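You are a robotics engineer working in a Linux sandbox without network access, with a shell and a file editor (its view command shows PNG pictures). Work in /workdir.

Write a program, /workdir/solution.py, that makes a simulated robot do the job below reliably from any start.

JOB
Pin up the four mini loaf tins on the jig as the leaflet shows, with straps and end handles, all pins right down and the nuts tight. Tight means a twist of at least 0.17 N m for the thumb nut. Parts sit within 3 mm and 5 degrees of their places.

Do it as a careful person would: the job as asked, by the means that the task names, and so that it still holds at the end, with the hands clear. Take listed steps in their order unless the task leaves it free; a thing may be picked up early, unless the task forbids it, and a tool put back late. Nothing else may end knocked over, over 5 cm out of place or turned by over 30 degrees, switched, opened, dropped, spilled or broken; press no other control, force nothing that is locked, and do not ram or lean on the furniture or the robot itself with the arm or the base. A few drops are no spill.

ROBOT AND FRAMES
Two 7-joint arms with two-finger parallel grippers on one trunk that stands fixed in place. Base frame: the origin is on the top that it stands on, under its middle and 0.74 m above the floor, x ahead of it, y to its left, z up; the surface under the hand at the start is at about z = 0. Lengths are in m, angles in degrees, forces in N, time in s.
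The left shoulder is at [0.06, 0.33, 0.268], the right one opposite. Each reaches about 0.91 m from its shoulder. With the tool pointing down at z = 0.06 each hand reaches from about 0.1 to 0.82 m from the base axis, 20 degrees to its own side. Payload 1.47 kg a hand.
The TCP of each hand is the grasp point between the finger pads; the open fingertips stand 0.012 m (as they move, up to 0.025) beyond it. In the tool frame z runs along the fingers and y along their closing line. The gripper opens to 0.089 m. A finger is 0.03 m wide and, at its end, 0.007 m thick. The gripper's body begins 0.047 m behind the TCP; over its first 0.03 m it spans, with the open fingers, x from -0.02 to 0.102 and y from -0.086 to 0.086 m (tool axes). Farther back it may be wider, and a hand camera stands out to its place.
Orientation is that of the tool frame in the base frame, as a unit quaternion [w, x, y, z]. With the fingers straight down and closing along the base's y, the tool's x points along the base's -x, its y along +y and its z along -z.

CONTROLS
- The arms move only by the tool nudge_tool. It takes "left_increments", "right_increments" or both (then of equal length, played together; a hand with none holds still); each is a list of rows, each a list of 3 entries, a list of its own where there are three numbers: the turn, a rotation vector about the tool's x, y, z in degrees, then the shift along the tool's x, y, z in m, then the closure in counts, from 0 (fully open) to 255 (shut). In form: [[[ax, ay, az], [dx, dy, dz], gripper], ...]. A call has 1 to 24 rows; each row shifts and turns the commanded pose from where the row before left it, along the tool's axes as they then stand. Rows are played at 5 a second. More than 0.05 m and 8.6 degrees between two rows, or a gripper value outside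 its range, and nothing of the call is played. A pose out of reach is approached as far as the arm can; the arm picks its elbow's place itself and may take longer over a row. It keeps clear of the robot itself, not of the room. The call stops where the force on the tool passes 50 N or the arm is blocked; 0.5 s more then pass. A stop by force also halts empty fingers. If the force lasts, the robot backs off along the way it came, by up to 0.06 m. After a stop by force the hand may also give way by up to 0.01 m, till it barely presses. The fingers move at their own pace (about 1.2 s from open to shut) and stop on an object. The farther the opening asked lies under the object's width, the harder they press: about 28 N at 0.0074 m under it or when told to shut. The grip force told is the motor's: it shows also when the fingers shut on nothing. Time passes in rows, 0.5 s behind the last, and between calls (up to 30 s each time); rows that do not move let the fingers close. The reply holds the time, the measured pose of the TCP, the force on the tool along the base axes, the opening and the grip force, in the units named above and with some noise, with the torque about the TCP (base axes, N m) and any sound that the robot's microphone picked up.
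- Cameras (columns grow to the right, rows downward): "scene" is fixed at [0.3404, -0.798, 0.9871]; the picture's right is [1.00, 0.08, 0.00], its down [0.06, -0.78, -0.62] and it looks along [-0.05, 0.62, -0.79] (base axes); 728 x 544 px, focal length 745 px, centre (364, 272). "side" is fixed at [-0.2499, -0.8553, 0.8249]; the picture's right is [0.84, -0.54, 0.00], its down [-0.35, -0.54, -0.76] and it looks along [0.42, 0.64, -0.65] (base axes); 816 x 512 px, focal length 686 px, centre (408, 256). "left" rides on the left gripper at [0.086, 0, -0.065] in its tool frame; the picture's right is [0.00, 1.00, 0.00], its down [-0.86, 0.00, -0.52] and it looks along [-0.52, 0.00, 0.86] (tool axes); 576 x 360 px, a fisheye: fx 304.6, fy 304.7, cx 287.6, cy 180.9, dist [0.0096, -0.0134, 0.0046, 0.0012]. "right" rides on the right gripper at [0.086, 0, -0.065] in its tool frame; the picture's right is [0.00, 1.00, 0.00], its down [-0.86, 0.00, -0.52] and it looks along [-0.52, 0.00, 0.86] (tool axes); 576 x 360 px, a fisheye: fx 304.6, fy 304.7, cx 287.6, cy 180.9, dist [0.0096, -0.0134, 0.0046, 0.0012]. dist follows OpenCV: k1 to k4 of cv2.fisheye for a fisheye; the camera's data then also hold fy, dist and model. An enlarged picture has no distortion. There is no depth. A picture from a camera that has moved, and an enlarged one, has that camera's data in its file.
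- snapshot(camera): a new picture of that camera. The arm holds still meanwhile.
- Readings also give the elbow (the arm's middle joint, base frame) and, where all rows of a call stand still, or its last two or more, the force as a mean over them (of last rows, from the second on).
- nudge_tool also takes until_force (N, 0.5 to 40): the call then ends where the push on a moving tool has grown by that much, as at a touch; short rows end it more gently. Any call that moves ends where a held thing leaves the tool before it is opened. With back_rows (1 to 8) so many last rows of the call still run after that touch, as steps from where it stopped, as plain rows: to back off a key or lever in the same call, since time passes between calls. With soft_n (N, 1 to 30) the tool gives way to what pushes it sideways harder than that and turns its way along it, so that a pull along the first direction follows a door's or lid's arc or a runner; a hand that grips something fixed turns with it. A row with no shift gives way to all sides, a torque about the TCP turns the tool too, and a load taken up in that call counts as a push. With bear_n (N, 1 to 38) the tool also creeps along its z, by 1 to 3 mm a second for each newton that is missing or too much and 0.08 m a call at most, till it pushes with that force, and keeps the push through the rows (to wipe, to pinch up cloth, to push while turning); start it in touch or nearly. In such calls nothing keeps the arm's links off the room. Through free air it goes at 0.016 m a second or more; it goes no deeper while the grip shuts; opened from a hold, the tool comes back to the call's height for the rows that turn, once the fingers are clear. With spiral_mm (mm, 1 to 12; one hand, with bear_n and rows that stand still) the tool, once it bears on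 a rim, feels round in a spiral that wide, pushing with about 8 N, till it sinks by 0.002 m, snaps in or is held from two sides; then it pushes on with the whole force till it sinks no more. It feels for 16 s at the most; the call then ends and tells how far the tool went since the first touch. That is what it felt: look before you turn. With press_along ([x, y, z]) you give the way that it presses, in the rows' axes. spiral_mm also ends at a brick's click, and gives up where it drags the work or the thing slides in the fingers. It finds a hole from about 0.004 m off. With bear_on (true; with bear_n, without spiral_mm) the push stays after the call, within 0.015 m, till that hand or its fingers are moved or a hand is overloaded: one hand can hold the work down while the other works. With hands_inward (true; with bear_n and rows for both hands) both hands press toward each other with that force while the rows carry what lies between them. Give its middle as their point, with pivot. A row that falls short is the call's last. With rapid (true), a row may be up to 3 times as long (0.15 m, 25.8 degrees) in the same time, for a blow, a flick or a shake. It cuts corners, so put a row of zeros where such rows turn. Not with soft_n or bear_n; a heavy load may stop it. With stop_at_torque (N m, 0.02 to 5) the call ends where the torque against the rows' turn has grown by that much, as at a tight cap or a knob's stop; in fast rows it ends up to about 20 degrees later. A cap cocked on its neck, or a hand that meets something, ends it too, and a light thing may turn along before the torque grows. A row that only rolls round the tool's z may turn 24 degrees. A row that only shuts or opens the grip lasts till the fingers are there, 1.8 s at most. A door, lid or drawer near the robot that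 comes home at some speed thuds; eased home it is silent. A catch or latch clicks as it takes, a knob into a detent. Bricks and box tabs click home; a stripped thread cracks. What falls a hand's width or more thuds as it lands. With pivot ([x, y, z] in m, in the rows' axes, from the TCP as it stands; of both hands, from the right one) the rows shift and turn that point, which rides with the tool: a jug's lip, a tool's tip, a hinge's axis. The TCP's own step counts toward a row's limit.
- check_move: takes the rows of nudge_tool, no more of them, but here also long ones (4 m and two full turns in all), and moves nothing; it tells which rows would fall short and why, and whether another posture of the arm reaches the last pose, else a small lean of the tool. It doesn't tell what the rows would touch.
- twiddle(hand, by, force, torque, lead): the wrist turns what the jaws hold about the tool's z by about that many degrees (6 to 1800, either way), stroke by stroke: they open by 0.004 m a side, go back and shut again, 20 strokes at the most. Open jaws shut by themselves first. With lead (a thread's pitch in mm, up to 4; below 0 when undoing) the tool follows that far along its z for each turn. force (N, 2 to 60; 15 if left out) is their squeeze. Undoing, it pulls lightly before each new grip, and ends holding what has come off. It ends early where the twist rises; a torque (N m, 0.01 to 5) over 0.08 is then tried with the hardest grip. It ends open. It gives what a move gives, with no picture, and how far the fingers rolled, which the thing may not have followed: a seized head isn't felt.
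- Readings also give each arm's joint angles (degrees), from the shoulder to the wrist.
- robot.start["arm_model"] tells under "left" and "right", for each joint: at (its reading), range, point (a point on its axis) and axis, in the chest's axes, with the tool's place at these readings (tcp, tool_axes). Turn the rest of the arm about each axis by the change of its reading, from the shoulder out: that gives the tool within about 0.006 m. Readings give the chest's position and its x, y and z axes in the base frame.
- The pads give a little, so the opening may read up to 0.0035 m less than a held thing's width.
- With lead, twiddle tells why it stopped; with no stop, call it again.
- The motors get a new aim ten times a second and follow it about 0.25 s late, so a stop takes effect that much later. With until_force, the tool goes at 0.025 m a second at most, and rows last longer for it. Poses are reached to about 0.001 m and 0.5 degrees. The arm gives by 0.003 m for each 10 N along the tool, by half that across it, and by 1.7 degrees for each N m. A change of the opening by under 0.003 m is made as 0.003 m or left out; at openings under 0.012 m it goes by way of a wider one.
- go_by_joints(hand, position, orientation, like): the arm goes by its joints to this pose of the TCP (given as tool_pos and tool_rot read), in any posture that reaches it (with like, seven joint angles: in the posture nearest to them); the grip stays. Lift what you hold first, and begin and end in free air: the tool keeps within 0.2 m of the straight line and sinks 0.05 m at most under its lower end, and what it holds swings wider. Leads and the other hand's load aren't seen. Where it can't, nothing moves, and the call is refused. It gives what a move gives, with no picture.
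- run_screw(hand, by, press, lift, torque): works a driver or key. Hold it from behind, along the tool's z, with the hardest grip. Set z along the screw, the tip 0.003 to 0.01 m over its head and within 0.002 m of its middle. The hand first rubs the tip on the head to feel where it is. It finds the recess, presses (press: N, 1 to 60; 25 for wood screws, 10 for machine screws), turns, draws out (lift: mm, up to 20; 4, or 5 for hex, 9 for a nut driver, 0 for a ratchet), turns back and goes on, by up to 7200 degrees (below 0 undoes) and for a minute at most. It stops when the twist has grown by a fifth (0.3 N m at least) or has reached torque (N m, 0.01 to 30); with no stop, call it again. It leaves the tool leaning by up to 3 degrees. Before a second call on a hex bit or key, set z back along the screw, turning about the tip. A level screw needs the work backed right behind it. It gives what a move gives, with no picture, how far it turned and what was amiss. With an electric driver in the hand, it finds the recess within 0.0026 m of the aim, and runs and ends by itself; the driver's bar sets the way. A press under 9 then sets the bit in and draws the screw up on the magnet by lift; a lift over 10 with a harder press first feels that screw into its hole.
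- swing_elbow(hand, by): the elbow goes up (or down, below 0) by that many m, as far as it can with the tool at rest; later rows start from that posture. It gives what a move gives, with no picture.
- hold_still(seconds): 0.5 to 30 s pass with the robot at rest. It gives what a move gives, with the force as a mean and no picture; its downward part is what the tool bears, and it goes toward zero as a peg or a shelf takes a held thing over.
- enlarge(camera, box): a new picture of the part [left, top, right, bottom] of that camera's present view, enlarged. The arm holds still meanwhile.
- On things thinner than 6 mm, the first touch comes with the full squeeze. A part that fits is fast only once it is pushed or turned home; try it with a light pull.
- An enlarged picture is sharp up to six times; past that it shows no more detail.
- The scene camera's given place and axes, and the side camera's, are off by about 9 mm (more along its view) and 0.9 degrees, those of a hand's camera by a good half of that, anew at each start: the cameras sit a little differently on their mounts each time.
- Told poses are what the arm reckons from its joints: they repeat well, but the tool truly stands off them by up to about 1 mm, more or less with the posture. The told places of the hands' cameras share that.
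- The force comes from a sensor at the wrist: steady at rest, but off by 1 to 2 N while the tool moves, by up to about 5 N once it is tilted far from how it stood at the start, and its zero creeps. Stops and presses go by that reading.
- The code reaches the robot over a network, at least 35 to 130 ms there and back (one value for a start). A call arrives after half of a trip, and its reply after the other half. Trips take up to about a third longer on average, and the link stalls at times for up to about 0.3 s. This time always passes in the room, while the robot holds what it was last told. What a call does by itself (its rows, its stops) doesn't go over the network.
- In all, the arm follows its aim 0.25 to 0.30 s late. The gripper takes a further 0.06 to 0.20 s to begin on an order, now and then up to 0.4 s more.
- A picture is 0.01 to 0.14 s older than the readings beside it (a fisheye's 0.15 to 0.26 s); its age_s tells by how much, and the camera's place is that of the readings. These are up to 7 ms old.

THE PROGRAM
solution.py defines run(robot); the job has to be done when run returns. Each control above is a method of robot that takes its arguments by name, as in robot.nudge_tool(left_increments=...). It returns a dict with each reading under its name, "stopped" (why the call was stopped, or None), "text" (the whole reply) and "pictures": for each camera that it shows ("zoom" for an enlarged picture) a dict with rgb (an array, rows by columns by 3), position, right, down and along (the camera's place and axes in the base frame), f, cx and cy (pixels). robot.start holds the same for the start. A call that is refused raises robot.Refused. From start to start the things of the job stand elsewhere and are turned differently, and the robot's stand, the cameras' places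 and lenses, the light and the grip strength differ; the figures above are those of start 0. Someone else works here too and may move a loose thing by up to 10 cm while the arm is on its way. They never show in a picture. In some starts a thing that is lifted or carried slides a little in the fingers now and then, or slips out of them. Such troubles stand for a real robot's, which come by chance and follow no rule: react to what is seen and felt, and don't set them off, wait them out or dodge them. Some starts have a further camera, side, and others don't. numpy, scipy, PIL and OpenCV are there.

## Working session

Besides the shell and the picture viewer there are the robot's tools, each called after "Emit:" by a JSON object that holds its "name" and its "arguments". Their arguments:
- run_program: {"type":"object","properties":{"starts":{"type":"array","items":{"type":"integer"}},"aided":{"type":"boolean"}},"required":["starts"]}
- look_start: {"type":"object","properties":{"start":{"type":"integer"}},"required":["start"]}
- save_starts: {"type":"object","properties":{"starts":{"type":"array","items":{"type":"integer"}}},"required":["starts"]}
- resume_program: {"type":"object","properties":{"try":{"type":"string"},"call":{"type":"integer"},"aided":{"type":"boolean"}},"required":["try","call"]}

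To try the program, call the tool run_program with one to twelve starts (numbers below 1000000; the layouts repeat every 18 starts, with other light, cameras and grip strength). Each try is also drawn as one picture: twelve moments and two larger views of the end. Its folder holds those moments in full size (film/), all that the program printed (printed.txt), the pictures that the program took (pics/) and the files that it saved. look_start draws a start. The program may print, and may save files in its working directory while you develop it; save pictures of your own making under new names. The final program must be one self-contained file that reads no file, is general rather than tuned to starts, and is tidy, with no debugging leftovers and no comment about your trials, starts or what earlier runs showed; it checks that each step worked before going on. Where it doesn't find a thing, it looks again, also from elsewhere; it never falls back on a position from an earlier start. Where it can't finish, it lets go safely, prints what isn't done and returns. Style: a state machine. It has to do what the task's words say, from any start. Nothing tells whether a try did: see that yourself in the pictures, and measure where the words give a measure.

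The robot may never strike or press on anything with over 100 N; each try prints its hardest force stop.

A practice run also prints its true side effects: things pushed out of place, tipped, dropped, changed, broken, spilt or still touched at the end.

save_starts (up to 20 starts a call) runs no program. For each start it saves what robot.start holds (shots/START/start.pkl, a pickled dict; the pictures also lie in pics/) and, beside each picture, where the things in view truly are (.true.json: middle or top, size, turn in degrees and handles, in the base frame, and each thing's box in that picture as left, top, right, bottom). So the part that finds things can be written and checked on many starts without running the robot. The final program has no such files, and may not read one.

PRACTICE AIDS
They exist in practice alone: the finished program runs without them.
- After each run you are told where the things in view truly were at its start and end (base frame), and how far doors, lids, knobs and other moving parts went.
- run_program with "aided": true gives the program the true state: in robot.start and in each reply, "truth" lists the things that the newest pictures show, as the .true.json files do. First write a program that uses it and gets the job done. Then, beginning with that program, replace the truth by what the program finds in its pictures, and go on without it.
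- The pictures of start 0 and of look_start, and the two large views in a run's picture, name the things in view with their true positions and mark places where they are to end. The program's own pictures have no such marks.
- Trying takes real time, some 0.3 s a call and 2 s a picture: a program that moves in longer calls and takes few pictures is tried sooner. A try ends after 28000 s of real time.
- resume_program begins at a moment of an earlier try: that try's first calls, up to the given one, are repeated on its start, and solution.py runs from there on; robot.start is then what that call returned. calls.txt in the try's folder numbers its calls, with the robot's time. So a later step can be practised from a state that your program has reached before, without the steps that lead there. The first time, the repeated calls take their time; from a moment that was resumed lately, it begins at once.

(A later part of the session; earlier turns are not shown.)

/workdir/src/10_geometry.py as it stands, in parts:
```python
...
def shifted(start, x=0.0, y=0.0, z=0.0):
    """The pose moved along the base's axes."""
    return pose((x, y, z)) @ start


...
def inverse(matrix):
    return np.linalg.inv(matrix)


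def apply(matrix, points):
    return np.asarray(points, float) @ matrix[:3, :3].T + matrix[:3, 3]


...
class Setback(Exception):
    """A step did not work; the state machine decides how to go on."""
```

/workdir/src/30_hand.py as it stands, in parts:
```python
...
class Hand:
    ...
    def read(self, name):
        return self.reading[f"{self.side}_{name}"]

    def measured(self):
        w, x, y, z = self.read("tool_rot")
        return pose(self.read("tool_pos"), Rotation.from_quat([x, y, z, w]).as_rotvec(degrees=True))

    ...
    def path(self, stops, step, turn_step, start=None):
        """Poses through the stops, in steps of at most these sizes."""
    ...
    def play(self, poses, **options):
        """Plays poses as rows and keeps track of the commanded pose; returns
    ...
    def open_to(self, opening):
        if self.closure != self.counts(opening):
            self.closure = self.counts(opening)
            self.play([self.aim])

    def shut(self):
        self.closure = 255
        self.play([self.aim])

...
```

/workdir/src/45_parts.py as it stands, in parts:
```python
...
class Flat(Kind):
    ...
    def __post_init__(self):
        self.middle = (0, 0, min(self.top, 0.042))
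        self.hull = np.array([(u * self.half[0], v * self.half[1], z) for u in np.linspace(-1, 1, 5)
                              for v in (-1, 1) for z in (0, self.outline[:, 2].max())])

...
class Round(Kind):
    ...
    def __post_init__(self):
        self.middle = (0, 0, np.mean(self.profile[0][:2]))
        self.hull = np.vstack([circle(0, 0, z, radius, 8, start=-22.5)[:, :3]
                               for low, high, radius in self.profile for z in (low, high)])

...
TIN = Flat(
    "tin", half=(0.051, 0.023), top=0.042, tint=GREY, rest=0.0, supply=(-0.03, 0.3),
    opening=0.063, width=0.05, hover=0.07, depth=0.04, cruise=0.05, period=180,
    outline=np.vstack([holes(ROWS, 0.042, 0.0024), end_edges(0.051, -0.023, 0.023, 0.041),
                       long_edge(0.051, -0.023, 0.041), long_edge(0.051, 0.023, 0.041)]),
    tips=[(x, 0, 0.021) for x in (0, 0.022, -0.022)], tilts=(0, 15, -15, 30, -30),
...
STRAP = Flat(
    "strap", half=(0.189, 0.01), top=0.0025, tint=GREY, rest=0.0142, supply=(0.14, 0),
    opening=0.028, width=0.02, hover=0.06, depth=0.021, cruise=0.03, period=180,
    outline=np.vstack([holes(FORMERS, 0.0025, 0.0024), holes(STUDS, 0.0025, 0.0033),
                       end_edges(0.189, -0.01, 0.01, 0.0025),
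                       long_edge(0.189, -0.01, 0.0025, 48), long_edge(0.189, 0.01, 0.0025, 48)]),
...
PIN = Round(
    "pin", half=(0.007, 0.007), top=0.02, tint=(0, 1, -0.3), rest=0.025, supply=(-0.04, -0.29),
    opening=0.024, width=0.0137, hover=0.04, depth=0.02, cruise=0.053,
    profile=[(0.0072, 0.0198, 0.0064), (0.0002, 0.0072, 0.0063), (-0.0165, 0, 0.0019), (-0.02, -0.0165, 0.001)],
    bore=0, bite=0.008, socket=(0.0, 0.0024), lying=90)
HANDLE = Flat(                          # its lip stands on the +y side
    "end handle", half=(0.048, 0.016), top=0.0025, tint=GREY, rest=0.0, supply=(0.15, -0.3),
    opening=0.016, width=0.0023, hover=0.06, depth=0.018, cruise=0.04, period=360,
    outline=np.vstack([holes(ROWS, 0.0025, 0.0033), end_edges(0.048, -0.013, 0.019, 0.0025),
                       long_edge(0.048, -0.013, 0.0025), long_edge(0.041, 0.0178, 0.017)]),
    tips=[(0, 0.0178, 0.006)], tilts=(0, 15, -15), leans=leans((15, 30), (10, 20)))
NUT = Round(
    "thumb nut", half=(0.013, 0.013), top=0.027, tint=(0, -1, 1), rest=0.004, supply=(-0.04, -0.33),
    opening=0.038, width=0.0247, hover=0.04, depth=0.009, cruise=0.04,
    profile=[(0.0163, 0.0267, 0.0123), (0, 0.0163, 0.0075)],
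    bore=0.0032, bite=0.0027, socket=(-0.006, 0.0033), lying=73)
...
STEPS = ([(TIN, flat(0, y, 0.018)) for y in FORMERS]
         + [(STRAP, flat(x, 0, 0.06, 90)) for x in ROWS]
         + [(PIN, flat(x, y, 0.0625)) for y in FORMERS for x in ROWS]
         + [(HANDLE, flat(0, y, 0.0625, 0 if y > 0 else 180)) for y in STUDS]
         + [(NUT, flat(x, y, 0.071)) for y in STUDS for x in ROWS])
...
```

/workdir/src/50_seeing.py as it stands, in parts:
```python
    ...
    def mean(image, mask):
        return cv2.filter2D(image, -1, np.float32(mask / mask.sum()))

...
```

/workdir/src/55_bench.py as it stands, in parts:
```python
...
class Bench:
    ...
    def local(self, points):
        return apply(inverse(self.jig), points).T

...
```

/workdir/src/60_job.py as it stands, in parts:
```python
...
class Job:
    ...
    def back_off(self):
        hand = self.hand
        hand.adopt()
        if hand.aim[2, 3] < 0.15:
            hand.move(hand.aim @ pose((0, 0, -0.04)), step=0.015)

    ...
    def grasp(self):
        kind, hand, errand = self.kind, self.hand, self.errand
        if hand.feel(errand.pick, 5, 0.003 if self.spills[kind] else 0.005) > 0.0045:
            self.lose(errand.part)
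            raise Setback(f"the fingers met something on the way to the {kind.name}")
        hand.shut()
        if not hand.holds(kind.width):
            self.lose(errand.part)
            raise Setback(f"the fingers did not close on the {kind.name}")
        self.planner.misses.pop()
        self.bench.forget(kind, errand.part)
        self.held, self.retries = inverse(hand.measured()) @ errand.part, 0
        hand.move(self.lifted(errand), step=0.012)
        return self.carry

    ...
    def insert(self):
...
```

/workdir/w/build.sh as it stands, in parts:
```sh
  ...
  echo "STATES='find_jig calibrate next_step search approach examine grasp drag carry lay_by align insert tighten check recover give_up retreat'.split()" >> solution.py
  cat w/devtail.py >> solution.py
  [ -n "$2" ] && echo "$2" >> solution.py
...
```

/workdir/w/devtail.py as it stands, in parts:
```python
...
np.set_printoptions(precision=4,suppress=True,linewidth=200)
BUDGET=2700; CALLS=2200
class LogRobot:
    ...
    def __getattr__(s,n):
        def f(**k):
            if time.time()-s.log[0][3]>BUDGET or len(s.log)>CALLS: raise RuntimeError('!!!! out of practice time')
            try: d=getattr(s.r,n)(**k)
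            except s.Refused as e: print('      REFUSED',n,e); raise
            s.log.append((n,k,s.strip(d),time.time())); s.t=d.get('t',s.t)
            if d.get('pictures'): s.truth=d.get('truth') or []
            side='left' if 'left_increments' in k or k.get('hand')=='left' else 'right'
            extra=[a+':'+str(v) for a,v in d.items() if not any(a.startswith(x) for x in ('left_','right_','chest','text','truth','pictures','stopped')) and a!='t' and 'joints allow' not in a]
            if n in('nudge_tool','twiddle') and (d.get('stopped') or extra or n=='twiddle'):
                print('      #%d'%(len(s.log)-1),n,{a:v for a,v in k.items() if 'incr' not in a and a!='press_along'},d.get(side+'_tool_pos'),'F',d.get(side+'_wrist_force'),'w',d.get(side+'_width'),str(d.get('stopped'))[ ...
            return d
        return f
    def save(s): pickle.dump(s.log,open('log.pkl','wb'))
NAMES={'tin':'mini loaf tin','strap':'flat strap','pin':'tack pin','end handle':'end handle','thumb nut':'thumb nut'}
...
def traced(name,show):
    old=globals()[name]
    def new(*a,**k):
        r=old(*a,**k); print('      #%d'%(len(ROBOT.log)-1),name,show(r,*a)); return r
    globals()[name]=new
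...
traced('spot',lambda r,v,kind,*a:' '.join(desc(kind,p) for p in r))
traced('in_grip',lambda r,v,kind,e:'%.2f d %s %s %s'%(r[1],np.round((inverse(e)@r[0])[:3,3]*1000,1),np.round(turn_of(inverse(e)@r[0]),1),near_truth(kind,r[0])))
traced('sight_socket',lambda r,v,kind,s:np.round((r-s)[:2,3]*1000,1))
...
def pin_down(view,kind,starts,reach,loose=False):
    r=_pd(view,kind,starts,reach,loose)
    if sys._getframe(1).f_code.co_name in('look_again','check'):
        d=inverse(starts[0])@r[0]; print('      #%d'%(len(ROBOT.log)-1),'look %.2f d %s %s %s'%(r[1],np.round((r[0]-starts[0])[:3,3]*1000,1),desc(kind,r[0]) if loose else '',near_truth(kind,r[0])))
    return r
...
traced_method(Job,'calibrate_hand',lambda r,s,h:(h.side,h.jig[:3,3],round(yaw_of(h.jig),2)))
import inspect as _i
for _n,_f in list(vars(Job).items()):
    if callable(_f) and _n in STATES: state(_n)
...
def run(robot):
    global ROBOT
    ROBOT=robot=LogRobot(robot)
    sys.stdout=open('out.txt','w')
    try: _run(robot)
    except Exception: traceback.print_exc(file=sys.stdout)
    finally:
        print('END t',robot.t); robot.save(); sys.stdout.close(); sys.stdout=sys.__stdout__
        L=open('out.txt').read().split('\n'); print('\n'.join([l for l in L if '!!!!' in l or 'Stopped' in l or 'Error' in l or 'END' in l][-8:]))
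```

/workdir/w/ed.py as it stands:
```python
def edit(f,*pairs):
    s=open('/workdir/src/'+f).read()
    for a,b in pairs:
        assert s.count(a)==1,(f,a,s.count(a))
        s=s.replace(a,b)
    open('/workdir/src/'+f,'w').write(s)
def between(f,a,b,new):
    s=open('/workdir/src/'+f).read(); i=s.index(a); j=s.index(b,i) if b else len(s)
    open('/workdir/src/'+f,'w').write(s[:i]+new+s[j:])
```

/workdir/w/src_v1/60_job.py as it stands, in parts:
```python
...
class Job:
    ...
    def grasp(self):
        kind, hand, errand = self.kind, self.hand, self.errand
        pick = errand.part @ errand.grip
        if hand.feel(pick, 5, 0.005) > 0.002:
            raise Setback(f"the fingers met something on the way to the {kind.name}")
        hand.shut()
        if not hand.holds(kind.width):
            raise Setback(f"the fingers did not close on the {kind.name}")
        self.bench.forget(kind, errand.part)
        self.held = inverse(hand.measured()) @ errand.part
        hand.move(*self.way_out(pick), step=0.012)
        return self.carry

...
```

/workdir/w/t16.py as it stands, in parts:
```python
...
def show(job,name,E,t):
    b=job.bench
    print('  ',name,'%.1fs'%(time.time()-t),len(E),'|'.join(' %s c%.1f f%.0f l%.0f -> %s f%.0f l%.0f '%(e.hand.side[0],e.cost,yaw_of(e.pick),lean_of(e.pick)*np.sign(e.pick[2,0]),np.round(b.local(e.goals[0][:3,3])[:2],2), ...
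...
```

View /workdir/w/a.png

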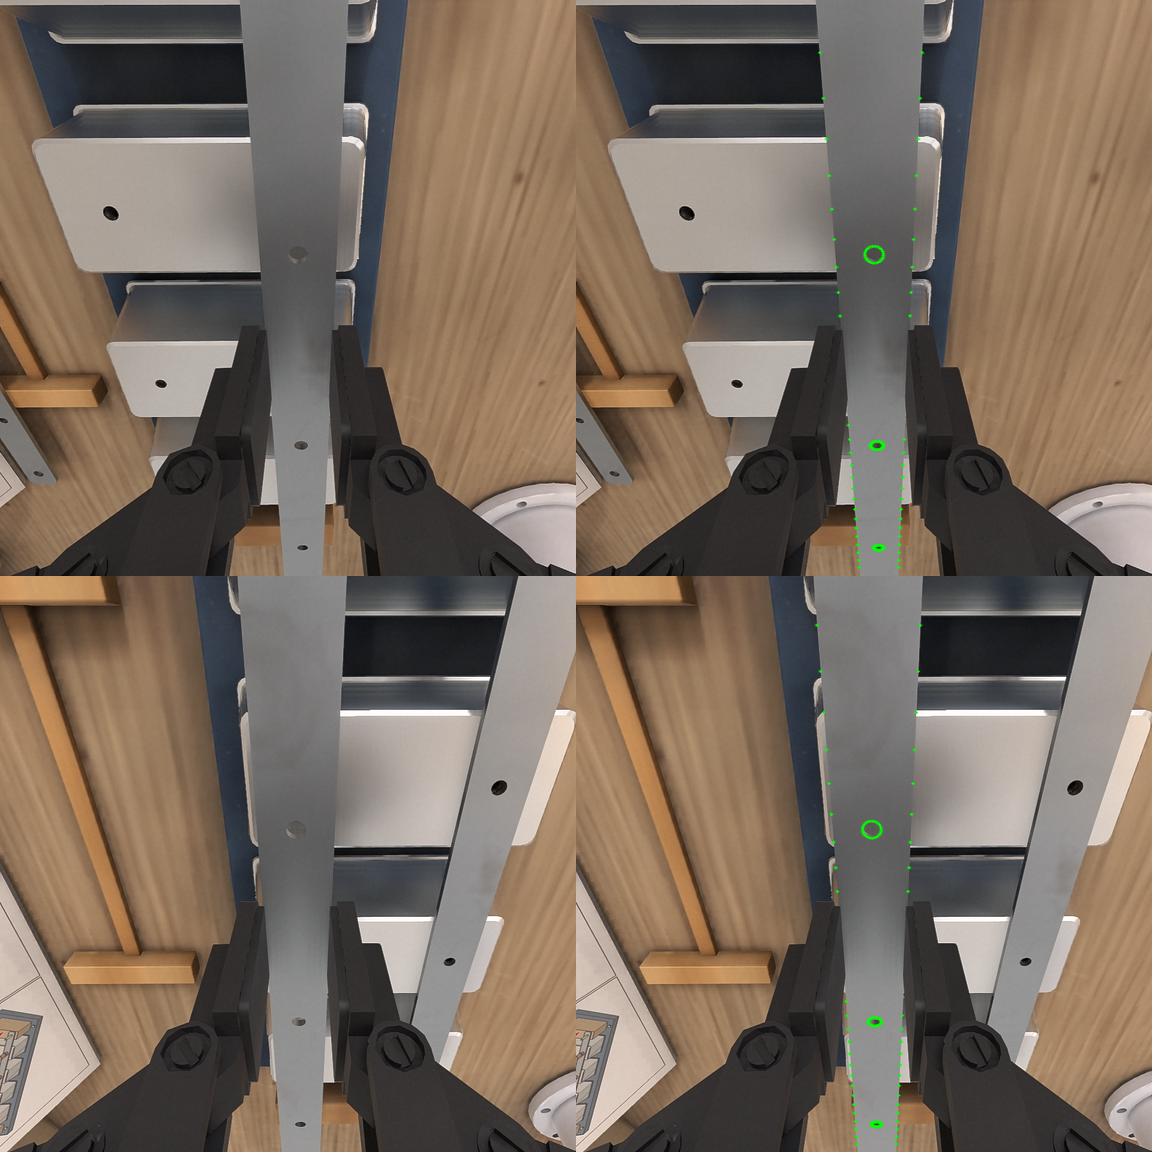

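```bash
cd /workdir && python3 - <<'E'
import sys; sys.path.insert(0,'w')
from ed import *
edit('60_job.py',
('''        self.held, self.retries = inverse(hand.measured()) @ errand.part, 0
''','''        held = inverse(hand.measured()) @ errand.part
        self.held, self.retries = shifted(held, y=-apply(held, kind.pinched)[1]), 0
'''))
edit('45_parts.py',
('''        self.middle = (0, 0, min(self.top, 0.042))
''','''        self.middle, self.pinched = (0, 0, self.top), self.tips[0]
'''),
('''        self.middle = (0, 0, np.mean(self.profile[0][:2]))
''','''        self.middle = self.pinched = (0, 0, np.mean(self.profile[0][:2]))
'''))
s=open('w/devtail.py').read()
s=s.replace("BUDGET=2700; CALLS=2200","BUDGET=3300; CALLS=1800; DROPS={}; SKIP=False; NOTES=[]")
s=s.replace("and a!='t' and 'joints allow' not in a]","and a!='t' and 'joints allow' not in a and 'so far' not in a]")
s=s.replace("str(d.get('stopped'))[:110]","str(d.get('stopped')).split(';')[0].replace('the force on the tool changed by as much as was asked','touch').replace('stopped in ','').replace(' hand)',')')[:90]")
s=s.replace("def save(s): pickle.dump(s.log,open('log.pkl','wb'))","def save(s): pickle.dump(s.log,open('log.pkl','wb')); pickle.dump(NOTES,open('notes.pkl','wb'))")
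s=s.replace("""traced('in_grip',lambda r,v,kind,e:""","""traced('in_grip',lambda r,v,kind,e:(NOTES.append((len(ROBOT.log)-1,'in_grip',kind.name,e,r)) or '')+""")
s=s.replace("""        d=inverse(starts[0])@r[0]; print(""","""        NOTES.append((len(ROBOT.log)-1,'look',kind.name,starts,r)); print(""")
s=s.replace("import inspect as _i\n","""import random as _random
_move=Hand.move; _plan={}
def move(self,*stops,**k):
    caller=sys._getframe(1).f_code.co_name
    if caller=='carry' and JOB.to_seat and _plan.pop(len(JOB.bench.filled),None):
        poses=self.path(stops,0.03,8.0); n=int(len(poses)*RNG.random()**1.5)
        if n: self.play(poses[:n])
        p=self.measured()@JOB.held
        self.open_to(self.read('width')+0.012); self.shut(); print('      FORCED DROP at',JOB.bench.local(p[:3,3]),'share %.2f'%(n/len(poses)))
        raise Setback('forced drop')
    return _move(self,*stops,**k)
Hand.move=move
_give_up=Job.give_up
def give_up(self):
    if not SKIP or self.kind is None or self.kind in (TIN,STRAP) or self.held is not None: return _give_up(self)
    print('!!!!!!!! SKIPPED',self.kind.name); self.bench.filled.append(STEPS[len(self.bench.filled)]); self.spills[self.kind]=[]; self.back_off(); return self.next_step
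Job.give_up=give_up
""")
s=s.replace("""    global ROBOT
""","""    global ROBOT,RNG
    RNG=_random.Random(int(robot.start['pictures']['left']['rgb'].sum()))
    for kind in (TIN,STRAP,PIN,HANDLE,NUT):
        _plan.update({i:1 for i in RNG.sample([i for i,(k,_) in enumerate(STEPS) if k is kind],DROPS.get(kind.name,0))})
""")
open('w/devtail.py','w').write(s)
E
cat > w/show.sh <<'E'
#!/bin/bash
# show.sh run_start from_step [lines]
grep -v "no way" /workdir/runs/$1/out.txt | cut -c1-175 | awk "/======== $2 /{f=1} f" | head -${3:-40}
E
chmod +x w/show.sh; python3 w/t16.py 2>&1 | tail -20; w/build.sh dev "DROPS={'strap':1,'pin':2,'end handle':1,'thumb nut':1}; SKIP=True"
```

```text
===== 014_start2 [0.3003 0.0497]
pin -0.03 -0.26 0.025 yaw 0 lean 0
Traceback (most recent call last):
  File "/workdir/w/t16.py", line 25, in <module>
    test(job,PIN,-0.03,-0.26,0.025,0,0,8,'s')
    ~~~~^^^^^^^^^^^^^^^^^^^^^^^^^^^^^^^^^^^^^
  File "/workdir/w/t16.py", line 20, in test
    if c in which: t=time.time(); show(job,f.__name__,f(),t)
                                  ~~~~^^^^^^^^^^^^^^^^^^^^^^
  File "/workdir/w/t16.py", line 15, in show
    print('  ',name,'%.1fs'%(time.time()-t),len(E),'|'.join(' %s c%.1f f%.0f l%.0f -> %s f%.0f l%.0f '%(e.hand.side[0],e.cost,yaw_of(e.pick),lean_of(e.pick)*np.sign(e.pick[2,0]),np.round(b.local(e.goals[0][:3,3])[:2],2),yaw_of(e.goals[0]@e.grip),lean_of(e.goals[0]@e.grip)*np.sign((e.goals[0]@e.grip)[2,0])) for e in best_of(E,2)))
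                                                                                                                                                                                                                                                                                                                             ~~~~~~~^^^^^
TypeError: best_of() takes 1 positional argument but 2 were given
1940 solution.py
```

```bash
cd /workdir && sed -i 's/best_of(E,2)/best_of(E)[:2]/' w/t16.py && tail -16 w/t16.py && python3 w/t16.py 2>&1 | cut -c1-170 | tail -40
```

```text
    b=job.bench; p=b.jig@flat(x,y,0,yaw)@pose(turn=(0,lean,0)); p=shifted(p,z=level-kind.footing(p)); p=shifted(p,*(apply(b.jig,(x,y,0))-kind.centre(p))[:2])
    b.loose[kind]=[p]; P=Planner(b,job.able_hands(),kind,STEPS[seat][1]); print(kind.name,x,y,level,'yaw',yaw,'lean',lean)
    for c,f in (('s',P.to_seat),('l',P.to_lay_by),('d',P.drags)):
        if c in which: t=time.time(); show(job,f.__name__,f(),t)
    b.loose[kind]=[]
if __name__=='__main__':
  for r in ('014_start2','014_start8'):
    job=setup(r); print('=====',r,job.bench.jig[:2,3])
    test(job,PIN,-0.03,-0.26,0.025,0,0,8,'s')
    for yaw in (0,90,180,270): test(job,PIN,-0.11,-0.1,0,yaw,90,8,'sl' if yaw<100 else 's')
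    test(job,PIN,0,-0.23,0,0,90,8)
    test(job,PIN,0,-0.22,0,90,90,8)
    test(job,PIN,-0.1,-0.1,0,0,180,8,'sl')
    test(job,NUT,0.1,-0.3,0,30,73,17,'sl')
    test(job,NUT,0.1,-0.3,0,30,180,17,'sl')
    if r=='014_start2': test(job,TIN,0.094-0.3,0.236-0.05,0,20,0,0)
thumb nut 0.1 -0.3 0 yaw 30 lean 73
   to_seat 0.0s 0 
   to_lay_by 3.4s 20  r c0.5 f30 l-0 -> [ 0.17 -0.3 ] f-90 l-0 | r c0.7 f30 l-0 -> [ 0.17 -0.3 ] f-90 l-0 
thumb nut 0.1 -0.3 0 yaw 30 lean 180
   to_seat 0.1s 0 
   to_lay_by 3.3s 14  r c1.6 f90 l45 -> [ 0.17 -0.3 ] f90 l-25 | r c1.6 f90 l55 -> [ 0.17 -0.3 ] f90 l-15 
tin -0.206 0.186 0 yaw 20 lean 0
   to_seat 0.0s 4  r c5.9 f20 l30 -> [-0.   -0.12] f-0 l30 | r c6.2 f200 l-30 -> [-0.   -0.12] f180 l-30 
   to_lay_by 5.8s 4  r c4.5 f20 l30 -> [ 0.17 -0.3 ] f-30 l30 | r c4.9 f200 l-30 -> [ 0.17 -0.3 ] f150 l-30 
   drags 4.5s 432  r c1.5 f180 l20 -> [-0.23  0.11] f180 l20 | r c1.5 f0 l-20 -> [-0.23  0.11] f0 l-20 
===== 014_start8 [0.3    0.4504]
pin -0.03 -0.26 0.025 yaw 0 lean 0
   to_seat 0.1s 22  l c1.4 f-45 l-15 -> [-0.03 -0.04] f0 l-15 | l c1.4 f0 l-15 -> [-0.03 -0.04] f45 l-15 
pin -0.11 -0.1 0 yaw 0 lean 90
   to_seat 0.0s 0 
   to_lay_by 1.7s 0 
pin -0.11 -0.1 0 yaw 90 lean 90
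   to_seat 0.0s 0 
   to_lay_by 1.3s 10  l c4.8 f-90 l0 -> [0.11 0.4 ] f60 l0 | l c4.9 f90 l-0 -> [ 0.17 -0.3 ] f240 l-0 
pin -0.11 -0.1 0 yaw 180 lean 90
   to_seat 0.0s 0 
pin -0.11 -0.1 0 yaw 270 lean 90
   to_seat 0.0s 0 
pin 0 -0.23 0 yaw 0 lean 90
   to_seat 0.0s 0 
   to_lay_by 1.4s 0 
   drags 0.7s 216  l c1.3 f270 l-20 -> [ 0.1  -0.23] f270 l-20 | l c1.3 f270 l-20 -> [ 0.07 -0.23] f270 l-20 
pin 0 -0.22 0 yaw 90 lean 90
   to_seat 0.0s 0 
   to_lay_by 1.5s 2  l c1.3 f-90 l0 -> [0.11 0.4 ] f60 l0 | l c4.9 f90 l35 -> [-0.11  0.3 ] f210 l35 
   drags 1.1s 216  l c0.7 f0 l-0 -> [ 0.08 -0.23] f0 l-0 | l c0.7 f0 l-0 -> [-0.01 -0.23] f0 l-0 
pin -0.1 -0.1 0 yaw 0 lean 180
   to_seat 0.1s 0 
   to_lay_by 1.7s 2  l c6.1 f-45 l45 -> [-0.11  0.3 ] f30 l-25 | l c6.1 f-45 l55 -> [0.  0.4] f60 l-15 
thumb nut 0.1 -0.3 0 yaw 30 lean 73
   to_seat 0.0s 0 
   to_lay_by 1.6s 10  l c0.3 f30 l-0 -> [-0.11  0.3 ] f180 l-0 | l c0.4 f210 l0 -> [-0.11  0.3 ] f0 l0 
thumb nut 0.1 -0.3 0 yaw 30 lean 180
   to_seat 0.0s 0 
   to_lay_by 1.6s 9  l c1.5 f45 l55 -> [0.  0.4] f120 l-15 | l c1.7 f45 l45 -> [-0.11  0.3 ] f30 l-25 
```

Emit:
{"name": "run_program", "arguments": {"starts": [1,12,13,2]}}

```text
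start 1: the program ran to its end; ended at 1535 s after 1162 calls; force stops 0; side effects: none; picture: runs/016_start1/film.png
truly, at the start (base frame, m): mini loaf tin middle [0.094, 0.236, 0.021], turned 98.0 degrees; mini loaf tin middle [0.25, 0.453, 0.021], turned 32.0 degrees; mini loaf tin middle [0.381, 0.308, 0.021], turned -80.0 degrees; mini loaf tin middle [0.459, 0.402, 0.021], turned -82.0 degrees; flat strap middle [0.418, 0.05, 0.015], turned -90.0 degrees; flat strap middle [0.466, 0.05, 0.015], turned -90.0 degrees; tack pin middle [0.195, -0.205, 0.025], turned -90.0 degrees; tack pin middle [0.195, -0.25, 0.025], turned -90.0 degrees; tack pin middle [0.238, -0.205, 0.025], turned -90.0 degrees; tack pin middle [0.238, -0.25, 0.025], turned -90.0 degrees; tack pin middle [0.281, -0.205, 0.025], turned -90.0 degrees; tack pin middle [0.281, -0.25, 0.025], turned -90.0 degrees; tack pin middle [0.324, -0.205, 0.025], turned -90.0 degrees; tack pin middle [0.324, -0.25, 0.025], turned -90.0 degrees; end handle middle [0.478, -0.229, 0.009], turned -82.0 degrees; end handle middle [0.415, -0.327, 0.009], turned -101.0 degrees
truly, at the end (base frame, m): mini loaf tin middle [0.094, 0.236, 0.021], turned 98.0 degrees; mini loaf tin middle [0.301, 0.089, 0.039], turned -90.0 degrees; mini loaf tin middle [0.3, -0.067, 0.039], turned -90.0 degrees; mini loaf tin middle [0.301, 0.011, 0.039], turned -90.0 degrees; flat strap middle [0.418, 0.05, 0.015], turned -90.0 degrees; flat strap middle [0.466, 0.05, 0.015], turned -90.0 degrees; tack pin middle [0.195, -0.205, 0.025], turned -90.0 degrees; tack pin middle [0.195, -0.25, 0.025], turned -90.0 degrees; tack pin middle [0.238, -0.205, 0.025], turned -90.0 degrees; tack pin middle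 [0.238, -0.25, 0.025], turned -90.0 degrees; tack pin middle [0.281, -0.205, 0.025], turned -90.0 degrees; tack pin middle [0.281, -0.25, 0.025], turned -90.0 degrees; tack pin middle [0.324, -0.205, 0.025], turned -90.0 degrees; tack pin middle [0.324, -0.25, 0.025], turned -90.0 degrees; end handle middle [0.478, -0.229, 0.009], turned -82.0 degrees; end handle middle [0.415, -0.327, 0.009], turned -101.0 degrees
 120.0 #67 recover !!!!!!!! the fingers did not close on the tin
 208.1 #123 recover !!!!!!!! the left arm did not get there (stopped in row 11 (left hand): the held thing left the tool; the commanded pose is now the measured one)
 675.7 #522 recover !!!!!!!! the tin was no longer where it had been seen
1108.2 #817 recover !!!!!!!! the tin was no longer where it had been seen
1534.7 #1162 recover !!!!!!!! the tin was no longer where it had been seen
    if time.time()-s.log[0][3]>BUDGET or len(s.log)>CALLS: raise RuntimeError('!!!! out of practice time')
RuntimeError: !!!! out of practice time
END t 1534.7

start 12: the program ran to its end; ended at 820 s after 663 calls; force stops 0; side effects: none; picture: runs/016_start12/film.png
truly, at the start (base frame, m): mini loaf tin middle [0.162, 0.504, 0.021], turned -119.0 degrees; mini loaf tin middle [0.087, 0.635, 0.021], turned -44.0 degrees; mini loaf tin middle [0.31, 0.537, 0.021], turned -105.0 degrees; mini loaf tin middle [0.289, 0.719, 0.021], turned -78.0 degrees; flat strap middle [0.418, 0.25, 0.015], turned -90.0 degrees; flat strap middle [0.466, 0.25, 0.015], turned -90.0 degrees; tack pin middle [0.195, -0.005, 0.025], turned -90.0 degrees; tack pin middle [0.195, -0.05, 0.025], turned -90.0 degrees; tack pin middle [0.238, -0.005, 0.025], turned -90.0 degrees; tack pin middle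 [0.238, -0.05, 0.025], turned -90.0 degrees; tack pin middle [0.281, -0.005, 0.025], turned -90.0 degrees; tack pin middle [0.281, -0.05, 0.025], turned -90.0 degrees; tack pin middle [0.324, -0.005, 0.025], turned -90.0 degrees; tack pin middle [0.324, -0.05, 0.025], turned -90.0 degrees; end handle middle [0.489, -0.028, 0.009], turned -106.0 degrees; end handle middle [0.431, -0.135, 0.009], turned -77.0 degrees
truly, at the end (base frame, m): mini loaf tin middle [0.301, 0.211, 0.039], turned 90.0 degrees; mini loaf tin middle [0.3, 0.289, 0.039], turned -90.0 degrees; mini loaf tin middle [0.301, 0.133, 0.039], turned -90.0 degrees; mini loaf tin middle [0.172, 0.317, 0.021], turned -32.0 degrees; flat strap middle [0.418, 0.25, 0.015], turned -90.0 degrees; flat strap middle [0.466, 0.25, 0.015], turned -90.0 degrees; tack pin middle [0.195, -0.005, 0.025], turned -90.0 degrees; tack pin middle [0.195, -0.05, 0.025], turned -90.0 degrees; tack pin middle [0.238, -0.005, 0.025], turned -90.0 degrees; tack pin middle [0.238, -0.05, 0.025], turned -90.0 degrees; tack pin middle [0.281, -0.005, 0.025], turned -90.0 degrees; tack pin middle [0.281, -0.05, 0.025], turned -90.0 degrees; tack pin middle [0.324, -0.005, 0.025], turned -90.0 degrees; tack pin middle [0.324, -0.05, 0.025], turned -90.0 degrees; end handle middle [0.489, -0.028, 0.009], turned -106.0 degrees; end handle middle [0.431, -0.135, 0.009], turned -77.0 degrees
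 138.9 #83 recover !!!!!!!! the left arm did not get there (stopped in row 11 (left hand): the held thing left the tool; the commanded pose is now the measured one)
 800.9 #661 give_up !!!!!!!! no tin was found that can be taken
Stopped because no tin was found that can be taken. Not done: 1 x tin, 2 x strap, 8 x pin, 2 x end handle, 4 x thumb nut
END t 820.3

start 13: the program ran to its end; ended at 1782 s after 1607 calls; force stops 0; side effects: none; picture: runs/016_start13/film.png
truly, at the start (base frame, m): mini loaf tin middle [0.077, 0.626, 0.021], turned -42.0 degrees; mini loaf tin middle [0.247, 0.754, 0.021], turned -76.0 degrees; mini loaf tin middle [0.41, 0.717, 0.021], turned -98.0 degrees; mini loaf tin middle [0.321, 0.86, 0.021], turned -112.0 degrees; flat strap middle [0.418, 0.45, 0.015], turned -90.0 degrees; flat strap middle [0.466, 0.45, 0.015], turned -90.0 degrees; tack pin middle [0.195, 0.195, 0.025], turned -90.0 degrees; tack pin middle [0.195, 0.15, 0.025], turned -90.0 degrees; tack pin middle [0.238, 0.195, 0.025], turned -90.0 degrees; tack pin middle [0.238, 0.15, 0.025], turned -90.0 degrees; tack pin middle [0.281, 0.195, 0.025], turned -90.0 degrees; tack pin middle [0.281, 0.15, 0.025], turned -90.0 degrees; tack pin middle [0.324, 0.195, 0.025], turned -90.0 degrees; tack pin middle [0.324, 0.15, 0.025], turned -90.0 degrees; end handle middle [0.49, 0.182, 0.009], turned -121.0 degrees; end handle middle [0.436, 0.101, 0.009], turned -92.0 degrees
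truly, at the end (base frame, m): mini loaf tin middle [0.301, 0.333, 0.039], turned -90.0 degrees; mini loaf tin middle [0.3, 0.489, 0.039], turned -90.0 degrees; mini loaf tin middle [0.3, 0.411, 0.039], turned -90.0 degrees; mini loaf tin middle [0.301, 0.568, 0.039], turned -90.0 degrees; flat strap middle [0.332, 0.45, 0.061], turned -90.0 degrees; flat strap middle [0.268, 0.45, 0.061], turned -90.0 degrees; tack pin middle [0.269, 0.41, 0.063], turned -45.0 degrees; tack pin middle [0.415, 0.469, 0.007], turned 175.0 degrees; tack pin middle [0.332, 0.489, 0.063], turned 146.0 degrees; tack pin middle [0.408, 0.494, 0.007], turned 175.0 degrees; tack pin middle [0.268, 0.333, 0.063], turned -46.0 degrees; tack pin middle [0.332, 0.411, 0.063], turned -45.0 degrees; tack pin middle [0.332, 0.333, 0.063], turned -45.0 degrees; tack pin middle [0.268, 0.489, 0.063], turned -168.0 degrees; end handle middle [0.49, 0.182, 0.009], turned -121.0 degrees; end handle middle [0.436, 0.101, 0.009], turned -92.0 degrees
1650.8 #1473 recover !!!!!!!! the pin was no longer where it had been seen
1666.4 #1491 recover !!!!!!!! the pin was no longer where it had been seen
1684.9 #1506 recover !!!!!!!! the pin was no longer where it had been seen
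1709.7 #1525 recover !!!!!!!! the pin lay otherwise than it had seemed
1754.3 #1569 recover !!!!!!!! the pin lay where it could not be gripped
    if time.time()-s.log[0][3]>BUDGET or len(s.log)>CALLS: raise RuntimeError('!!!! out of practice time')
RuntimeError: !!!! out of practice time
END t 1779.5

start 2: the program ran to its end; ended at 719 s after 541 calls; force stops 0; side effects: none; picture: runs/016_start2/film.png
truly, at the start (base frame, m): mini loaf tin middle [0.138, 0.209, 0.021], turned 155.0 degrees; mini loaf tin middle [0.24, 0.46, 0.021], turned 104.0 degrees; mini loaf tin middle [0.403, 0.305, 0.021], turned -114.0 degrees; mini loaf tin middle [0.414, 0.451, 0.021], turned -95.0 degrees; flat strap middle [0.418, 0.05, 0.015], turned -90.0 degrees; flat strap middle [0.466, 0.05, 0.015], turned -90.0 degrees; tack pin middle [0.195, -0.205, 0.025], turned -90.0 degrees; tack pin middle [0.195, -0.25, 0.025], turned -90.0 degrees; tack pin middle [0.238, -0.205, 0.025], turned -90.0 degrees; tack pin middle [0.238, -0.25, 0.025], turned -90.0 degrees; tack pin middle [0.281, -0.205, 0.025], turned -90.0 degrees; tack pin middle [0.281, -0.25, 0.025], turned -90.0 degrees; tack pin middle [0.324, -0.205, 0.025], turned -90.0 degrees; tack pin middle [0.324, -0.25, 0.025], turned -90.0 degrees; end handle middle [0.43, -0.183, 0.009], turned -105.0 degrees; end handle middle [0.487, -0.288, 0.009], turned -102.0 degrees
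truly, at the end (base frame, m): mini loaf tin middle [0.3, 0.089, 0.039], turned 90.0 degrees; mini loaf tin middle [0.3, 0.166, 0.039], turned 90.0 degrees; mini loaf tin middle [0.3, -0.067, 0.039], turned -90.0 degrees; mini loaf tin middle [0.3, 0.01, 0.039], turned -90.0 degrees; flat strap middle [0.269, 0.049, 0.061], turned -90.0 degrees; flat strap middle [0.332, 0.049, 0.061], turned -90.0 degrees; tack pin middle [0.268, 0.011, 0.063], turned -90.0 degrees; tack pin middle [0.332, 0.088, 0.063], turned -45.0 degrees; tack pin middle [0.268, -0.067, 0.063], turned -90.0 degrees; tack pin middle [0.268, 0.089, 0.063], turned -46.0 degrees; tack pin middle [0.268, 0.167, 0.063], turned -13.0 degrees; tack pin middle [0.332, 0.011, 0.063], turned -90.0 degrees; tack pin middle [0.332, -0.067, 0.063], turned -90.0 degrees; tack pin middle [0.414, -0.2, 0.017], turned 48.0 degrees; end handle middle [0.43, -0.183, 0.009], turned -105.0 degrees; end handle middle [0.487, -0.288, 0.009], turned -102.0 degrees
!!!!!!!! SKIPPED pin
 718.4 #540 give_up !!!!!!!! the right arm did not get there (out of reach)
!!!!!!!! SKIPPED pin
 719.2 #541 give_up !!!!!!!! the right arm did not get there (out of reach)
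!!!!!!!! SKIPPED pin
    print('!!!!!!!! SKIPPED',self.kind.name); self.bench.filled.append(STEPS[len(self.bench.filled)]); self.spills[self.kind]=[]; self.back_off(); return self.next_step
IndexError: list index out of range
END t 719.2
```

```bash
cd /workdir; w/show.sh 016_start2 4 200 | grep -vE "sight_socket|to_seat|approach|touch_top|check \[|next_step" | cut -c1-150 | awk 'NR<=22 || /FORCED/{f=45} f>0{print; f--}' | head -110
```

```text
 219.1 #160 search 
      #164 spot (0.167 0.000 z14 l0 y90) (0.119 -0.000 z14 l0 y90)
      #168 look 0.95 d [-1.  -0.8 -0. ]  
 231.5 #169 grasp left part (0.118 -0.001 z14 l0 y90) facing 270 lean 0 cost 0.65 -> seat -90 0 
 236.0 #172 carry w 0.0201 f 27.9
      #175 in_grip 0.81 d [ 0.5 -0.1 -0.4] [-0.   0.1  0.1] 
      #178 nudge_tool {'until_force': 4} [0.2686, 0.0489, 0.0845] F [-0.4, 0.2, -0.8] w 0.0201 row 11 (left): touch 
      #181 look 0.75 d [ 0.6 -0.4 -0. ]  
      #185 look 0.95 d [-0.9 -0.7 -0. ]  
 252.1 #186 grasp left part (0.166 -0.001 z14 l0 y90) facing 270 lean 0 cost 0.84 -> seat -90 0 
 256.8 #189 carry w 0.0201 f 28.0
      FORCED DROP at [ 0.1661 -0.0001  0.0298] share 0.00
 259.6 #192 recover !!!!!!!! forced drop
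 263.1 #195 search 
      #200 spot (0.167 -0.000 z15 l0 y90)
      #204 look 0.91 d [-0.9  0.6 -2.2] (0.166 0.001 z12 l3 y-270) 
 279.3 #205 grasp left part (0.166 0.001 z12 l3 y-270) facing -90 lean -3 cost 0.76 -> seat -90 0 
 284.8 #208 carry w 0.0201 f 27.8
      #211 in_grip 0.78 d [-0.4 -0.   0.4] [-0.3  0.2  0.1] 
      #214 nudge_tool {'until_force': 4} [0.3327, 0.0504, 0.082] F [-0.8, 0.2, 0.6] w 0.0201 row 11 (left): touch 
      #217 look 0.75 d [-0.2  0.4 -0. ]  
 296.2 #217 search 
      #221 spot (-0.062 -0.256 z25 l0 y0) (-0.019 -0.256 z25 l0 y0) (-0.019 -0.300 z25 l0 y0) (-0.105 -0.255 z25 l0 y0) (0.024 -0.256 z25 l0 y0) (0.02
      #225 look 0.89 d [-0.1  0.1  0. ]  
 306.5 #226 grasp left part (-0.019 -0.255 z25 l0 y-225) facing -45 lean -0 cost 0.57 -> seat -45 0 
 311.0 #229 carry w 0.0135 f 27.4
      FORCED DROP at [-0.1181 -0.1999  0.0725] share 0.40
 315.4 #233 recover !!!!!!!! forced drop
 318.7 #236 search 
      #247 spot (-0.105 -0.255 z25 l0 y0) (0.023 -0.255 z25 l0 y0) (-0.062 -0.255 z25 l0 y0) (-0.150 -0.167 z-0 l90 y-45)
      #251 look 0.90 d [ 0.1 -0.5  0. ] (-0.062 -0.255 z25 l0 y-225) 
 334.1 #252 grasp left part (-0.062 -0.255 z25 l0 y-225) facing -45 lean 0 cost 0.59 -> seat -45 -0 
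 339.4 #255 carry w 0.0135 f 27.9
      #258 in_grip 0.80 d [ 0.6 -0.2 -1.1] [-0.4  0.4  0. ] 
      #266 nudge_tool {'until_force': 6} [0.2685, -0.0679, 0.1075] F [-0.4, 0.4, 0.2] w 0.0045 row 9 (left): touch 
      #271 look 0.90 d [ 0.6 -0.9  0. ] (0.024 -0.256 z25 l0 y-225) 
 362.2 #272 grasp left part (0.024 -0.256 z25 l0 y-225) facing -45 lean 0 cost 0.57 -> seat -45 0 
 367.3 #275 carry w 0.0135 f 28.0
      #278 in_grip 0.82 d [ 0.8 -0.1 -0.8] [-0.6  0.2 -0. ] 
      #286 nudge_tool {'until_force': 6} [0.3315, -0.0677, 0.1074] F [-0.8, 0.7, 0.8] w 0.0045 row 9 (left): touch 
      #291 look 0.90 d [-0.4 -0.3  0. ] (-0.105 -0.255 z25 l0 y-225) 
 390.5 #292 grasp left part (-0.105 -0.255 z25 l0 y-225) facing -45 lean 0 cost 0.96 -> seat -45 0 
 395.8 #295 carry w 0.0135 f 27.6
      #298 in_grip 0.79 d [ 0.7 -0.2 -0.9] [-0.4  0.   0. ] 
      #301 nudge_tool {'until_force': 4} [0.2684, 0.0088, 0.1093] F [-0.7, 0.7, -0.2] w 0.0135 row 5 (left): touch 
      #307 nudge_tool {'until_force': 6} [0.2685, 0.0101, 0.1075] F [-0.7, 0.4, 0.9] w 0.0045 row 9 (left): touch 
      #312 look 0.88 d [ 0.3  0.2 -0. ] (0.024 -0.300 z25 l0 y-225) 
 421.5 #313 grasp left part (0.024 -0.300 z25 l0 y-225) facing -45 lean -0 cost 1.09 -> seat -45 -0 
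 426.8 #316 carry w 0.0135 f 28.0
      FORCED DROP at [ 0.1168 -0.2425  0.0728] share 0.32
 431.3 #320 recover !!!!!!!! forced drop
 434.8 #323 search 
      #334 spot (-0.105 -0.300 z25 l0 y0) (-0.019 -0.300 z25 l0 y0) (-0.060 -0.300 z25 l0 y0)
      #338 look 0.93 d [-0.1 -0.2  0. ] (-0.019 -0.300 z25 l0 y-225) 
 447.3 #339 grasp left part (-0.019 -0.300 z25 l0 y-225) facing -45 lean 0 cost 1.11 -> seat -45 0 
 452.6 #342 carry w 0.0135 f 28.5
      #345 in_grip 0.80 d [ 0.2 -0.2 -0.6] [-0.3 -0.2 -0. ] 
      #348 nudge_tool {'until_force': 4} [0.3317, 0.0107, 0.0918] F [-0.1, 0.3, 0.1] w 0.0135 row 11 (left): touch 
      #353 nudge_tool {'until_force': 6} [0.3321, 0.01, 0.1073] F [0.1, 0.9, 0.5] w 0.0045 row 9 (left): touch 
      #358 look 0.92 d [-2.3 -1.1 -0. ] (-0.062 -0.301 z25 l0 y90) 
 477.1 #359 grasp left part (-0.062 -0.301 z25 l0 y90) facing 270 lean -0 cost 1.41 -> seat -45 0 
 482.4 #362 carry w 0.0135 f 28.1
      #366 in_grip 0.79 d [ 0.6 -0.1 -0.6] [-0.3  0.2 -0. ] 
      #369 nudge_tool {'until_force': 4} [0.2691, 0.0873, 0.1103] F [0.2, 0.6, 0.5] w 0.0135 row 5 (left): touch 
      #371 nudge_tool {'bear_n': 12, 'spiral_mm': 3.5} [0.2699, 0.0884, 0.0926] F [-0.2, 1.1, 0.3] w 0.0135 row 2 (left): it sank and bears again, or 
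      #376 nudge_tool {'until_force': 6} [0.2687, 0.0878, 0.1074] F [-0.2, 0.4, 0.2] w 0.0045 row 9 (left): touch 
      #381 look 0.91 d [-0.3 -0.4 -0. ] (-0.105 -0.300 z25 l0 y-225) 
 514.8 #382 grasp left part (-0.105 -0.300 z25 l0 y-225) facing -45 lean 0 cost 1.68 -> seat 0 0 
 520.0 #385 carry w 0.0135 f 27.7
      #389 in_grip 0.77 d [ 0.3 -0.1 -0.2] [-0.5 -0.5 -0. ] 
      #392 nudge_tool {'until_force': 4} [0.3322, 0.0883, 0.0931] F [-0.4, 1.5, 0.0] w 0.0135 row 11 (left): touch 
      #397 nudge_tool {'until_force': 6} [0.3322, 0.0872, 0.1073] F [-0.4, 0.9, 0.6] w 0.0048 row 9 (left): touch 
      #406 to_lay_by 18 errands [('r', 1.1), ('r', 1.7), ('r', 1.8)]
      #413 look 0.81 d [-1.  1.  0.] (-0.151 -0.167 z0 l90 y-45) 
 559.9 #414 grasp right part (-0.151 -0.167 z0 l90 y-45) facing -45 lean -0 cost 1.11 -> LAYBY [-0.15  0.1   0.01] 0 -0 
 565.2 #417 carry w 0.0135 f 28.1
 568.4 #419 lay_by 
      #420 nudge_tool {'until_force': 3} [0.1238, 0.1495, 0.0275] F [0.3, -0.2, 0.7] w 0.0135 row 14 (right): touch 
 572.9 #421 recover !!!!!!!! the pin had to be gripped afresh
 574.1 #422 search 
      #431 spot (-0.167 0.103 z-0 l90 y1)
      #443 to_lay_by 20 errands [('r', 1.4), ('r', 1.9), ('r', 2.0)]
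      #450 look 0.82 d [3.3 1.2 8.6] (-0.164 0.104 z5 l102 y2) 
 606.1 #450 recover !!!!!!!! the pin lay otherwise than it had seemed
 608.0 #451 search 
      #463 spot 
      #473 to_lay_by 22 errands [('r', 0.9), ('r', 1.3), ('r', 1.5)]
      #479 look 0.83 d [-3.4 -0.6 -8.6] (-0.167 0.103 z0 l90 y1) 
 629.0 #479 recover !!!!!!!! the pin lay otherwise than it had seemed
 631.0 #480 search 
      #490 spot (0.113 -0.260 z0 l90 y42)
      #498 look 0.82 d [-1.3 -0.4 -0. ] (-0.169 0.103 z-0 l90 y1) 
 666.9 #499 grasp right part (-0.169 0.103 z-0 l90 y1) facing 1 lean 55 cost 7.09 -> seat -0 -35 
 672.0 #502 carry w 0.0135 f 28.2
```

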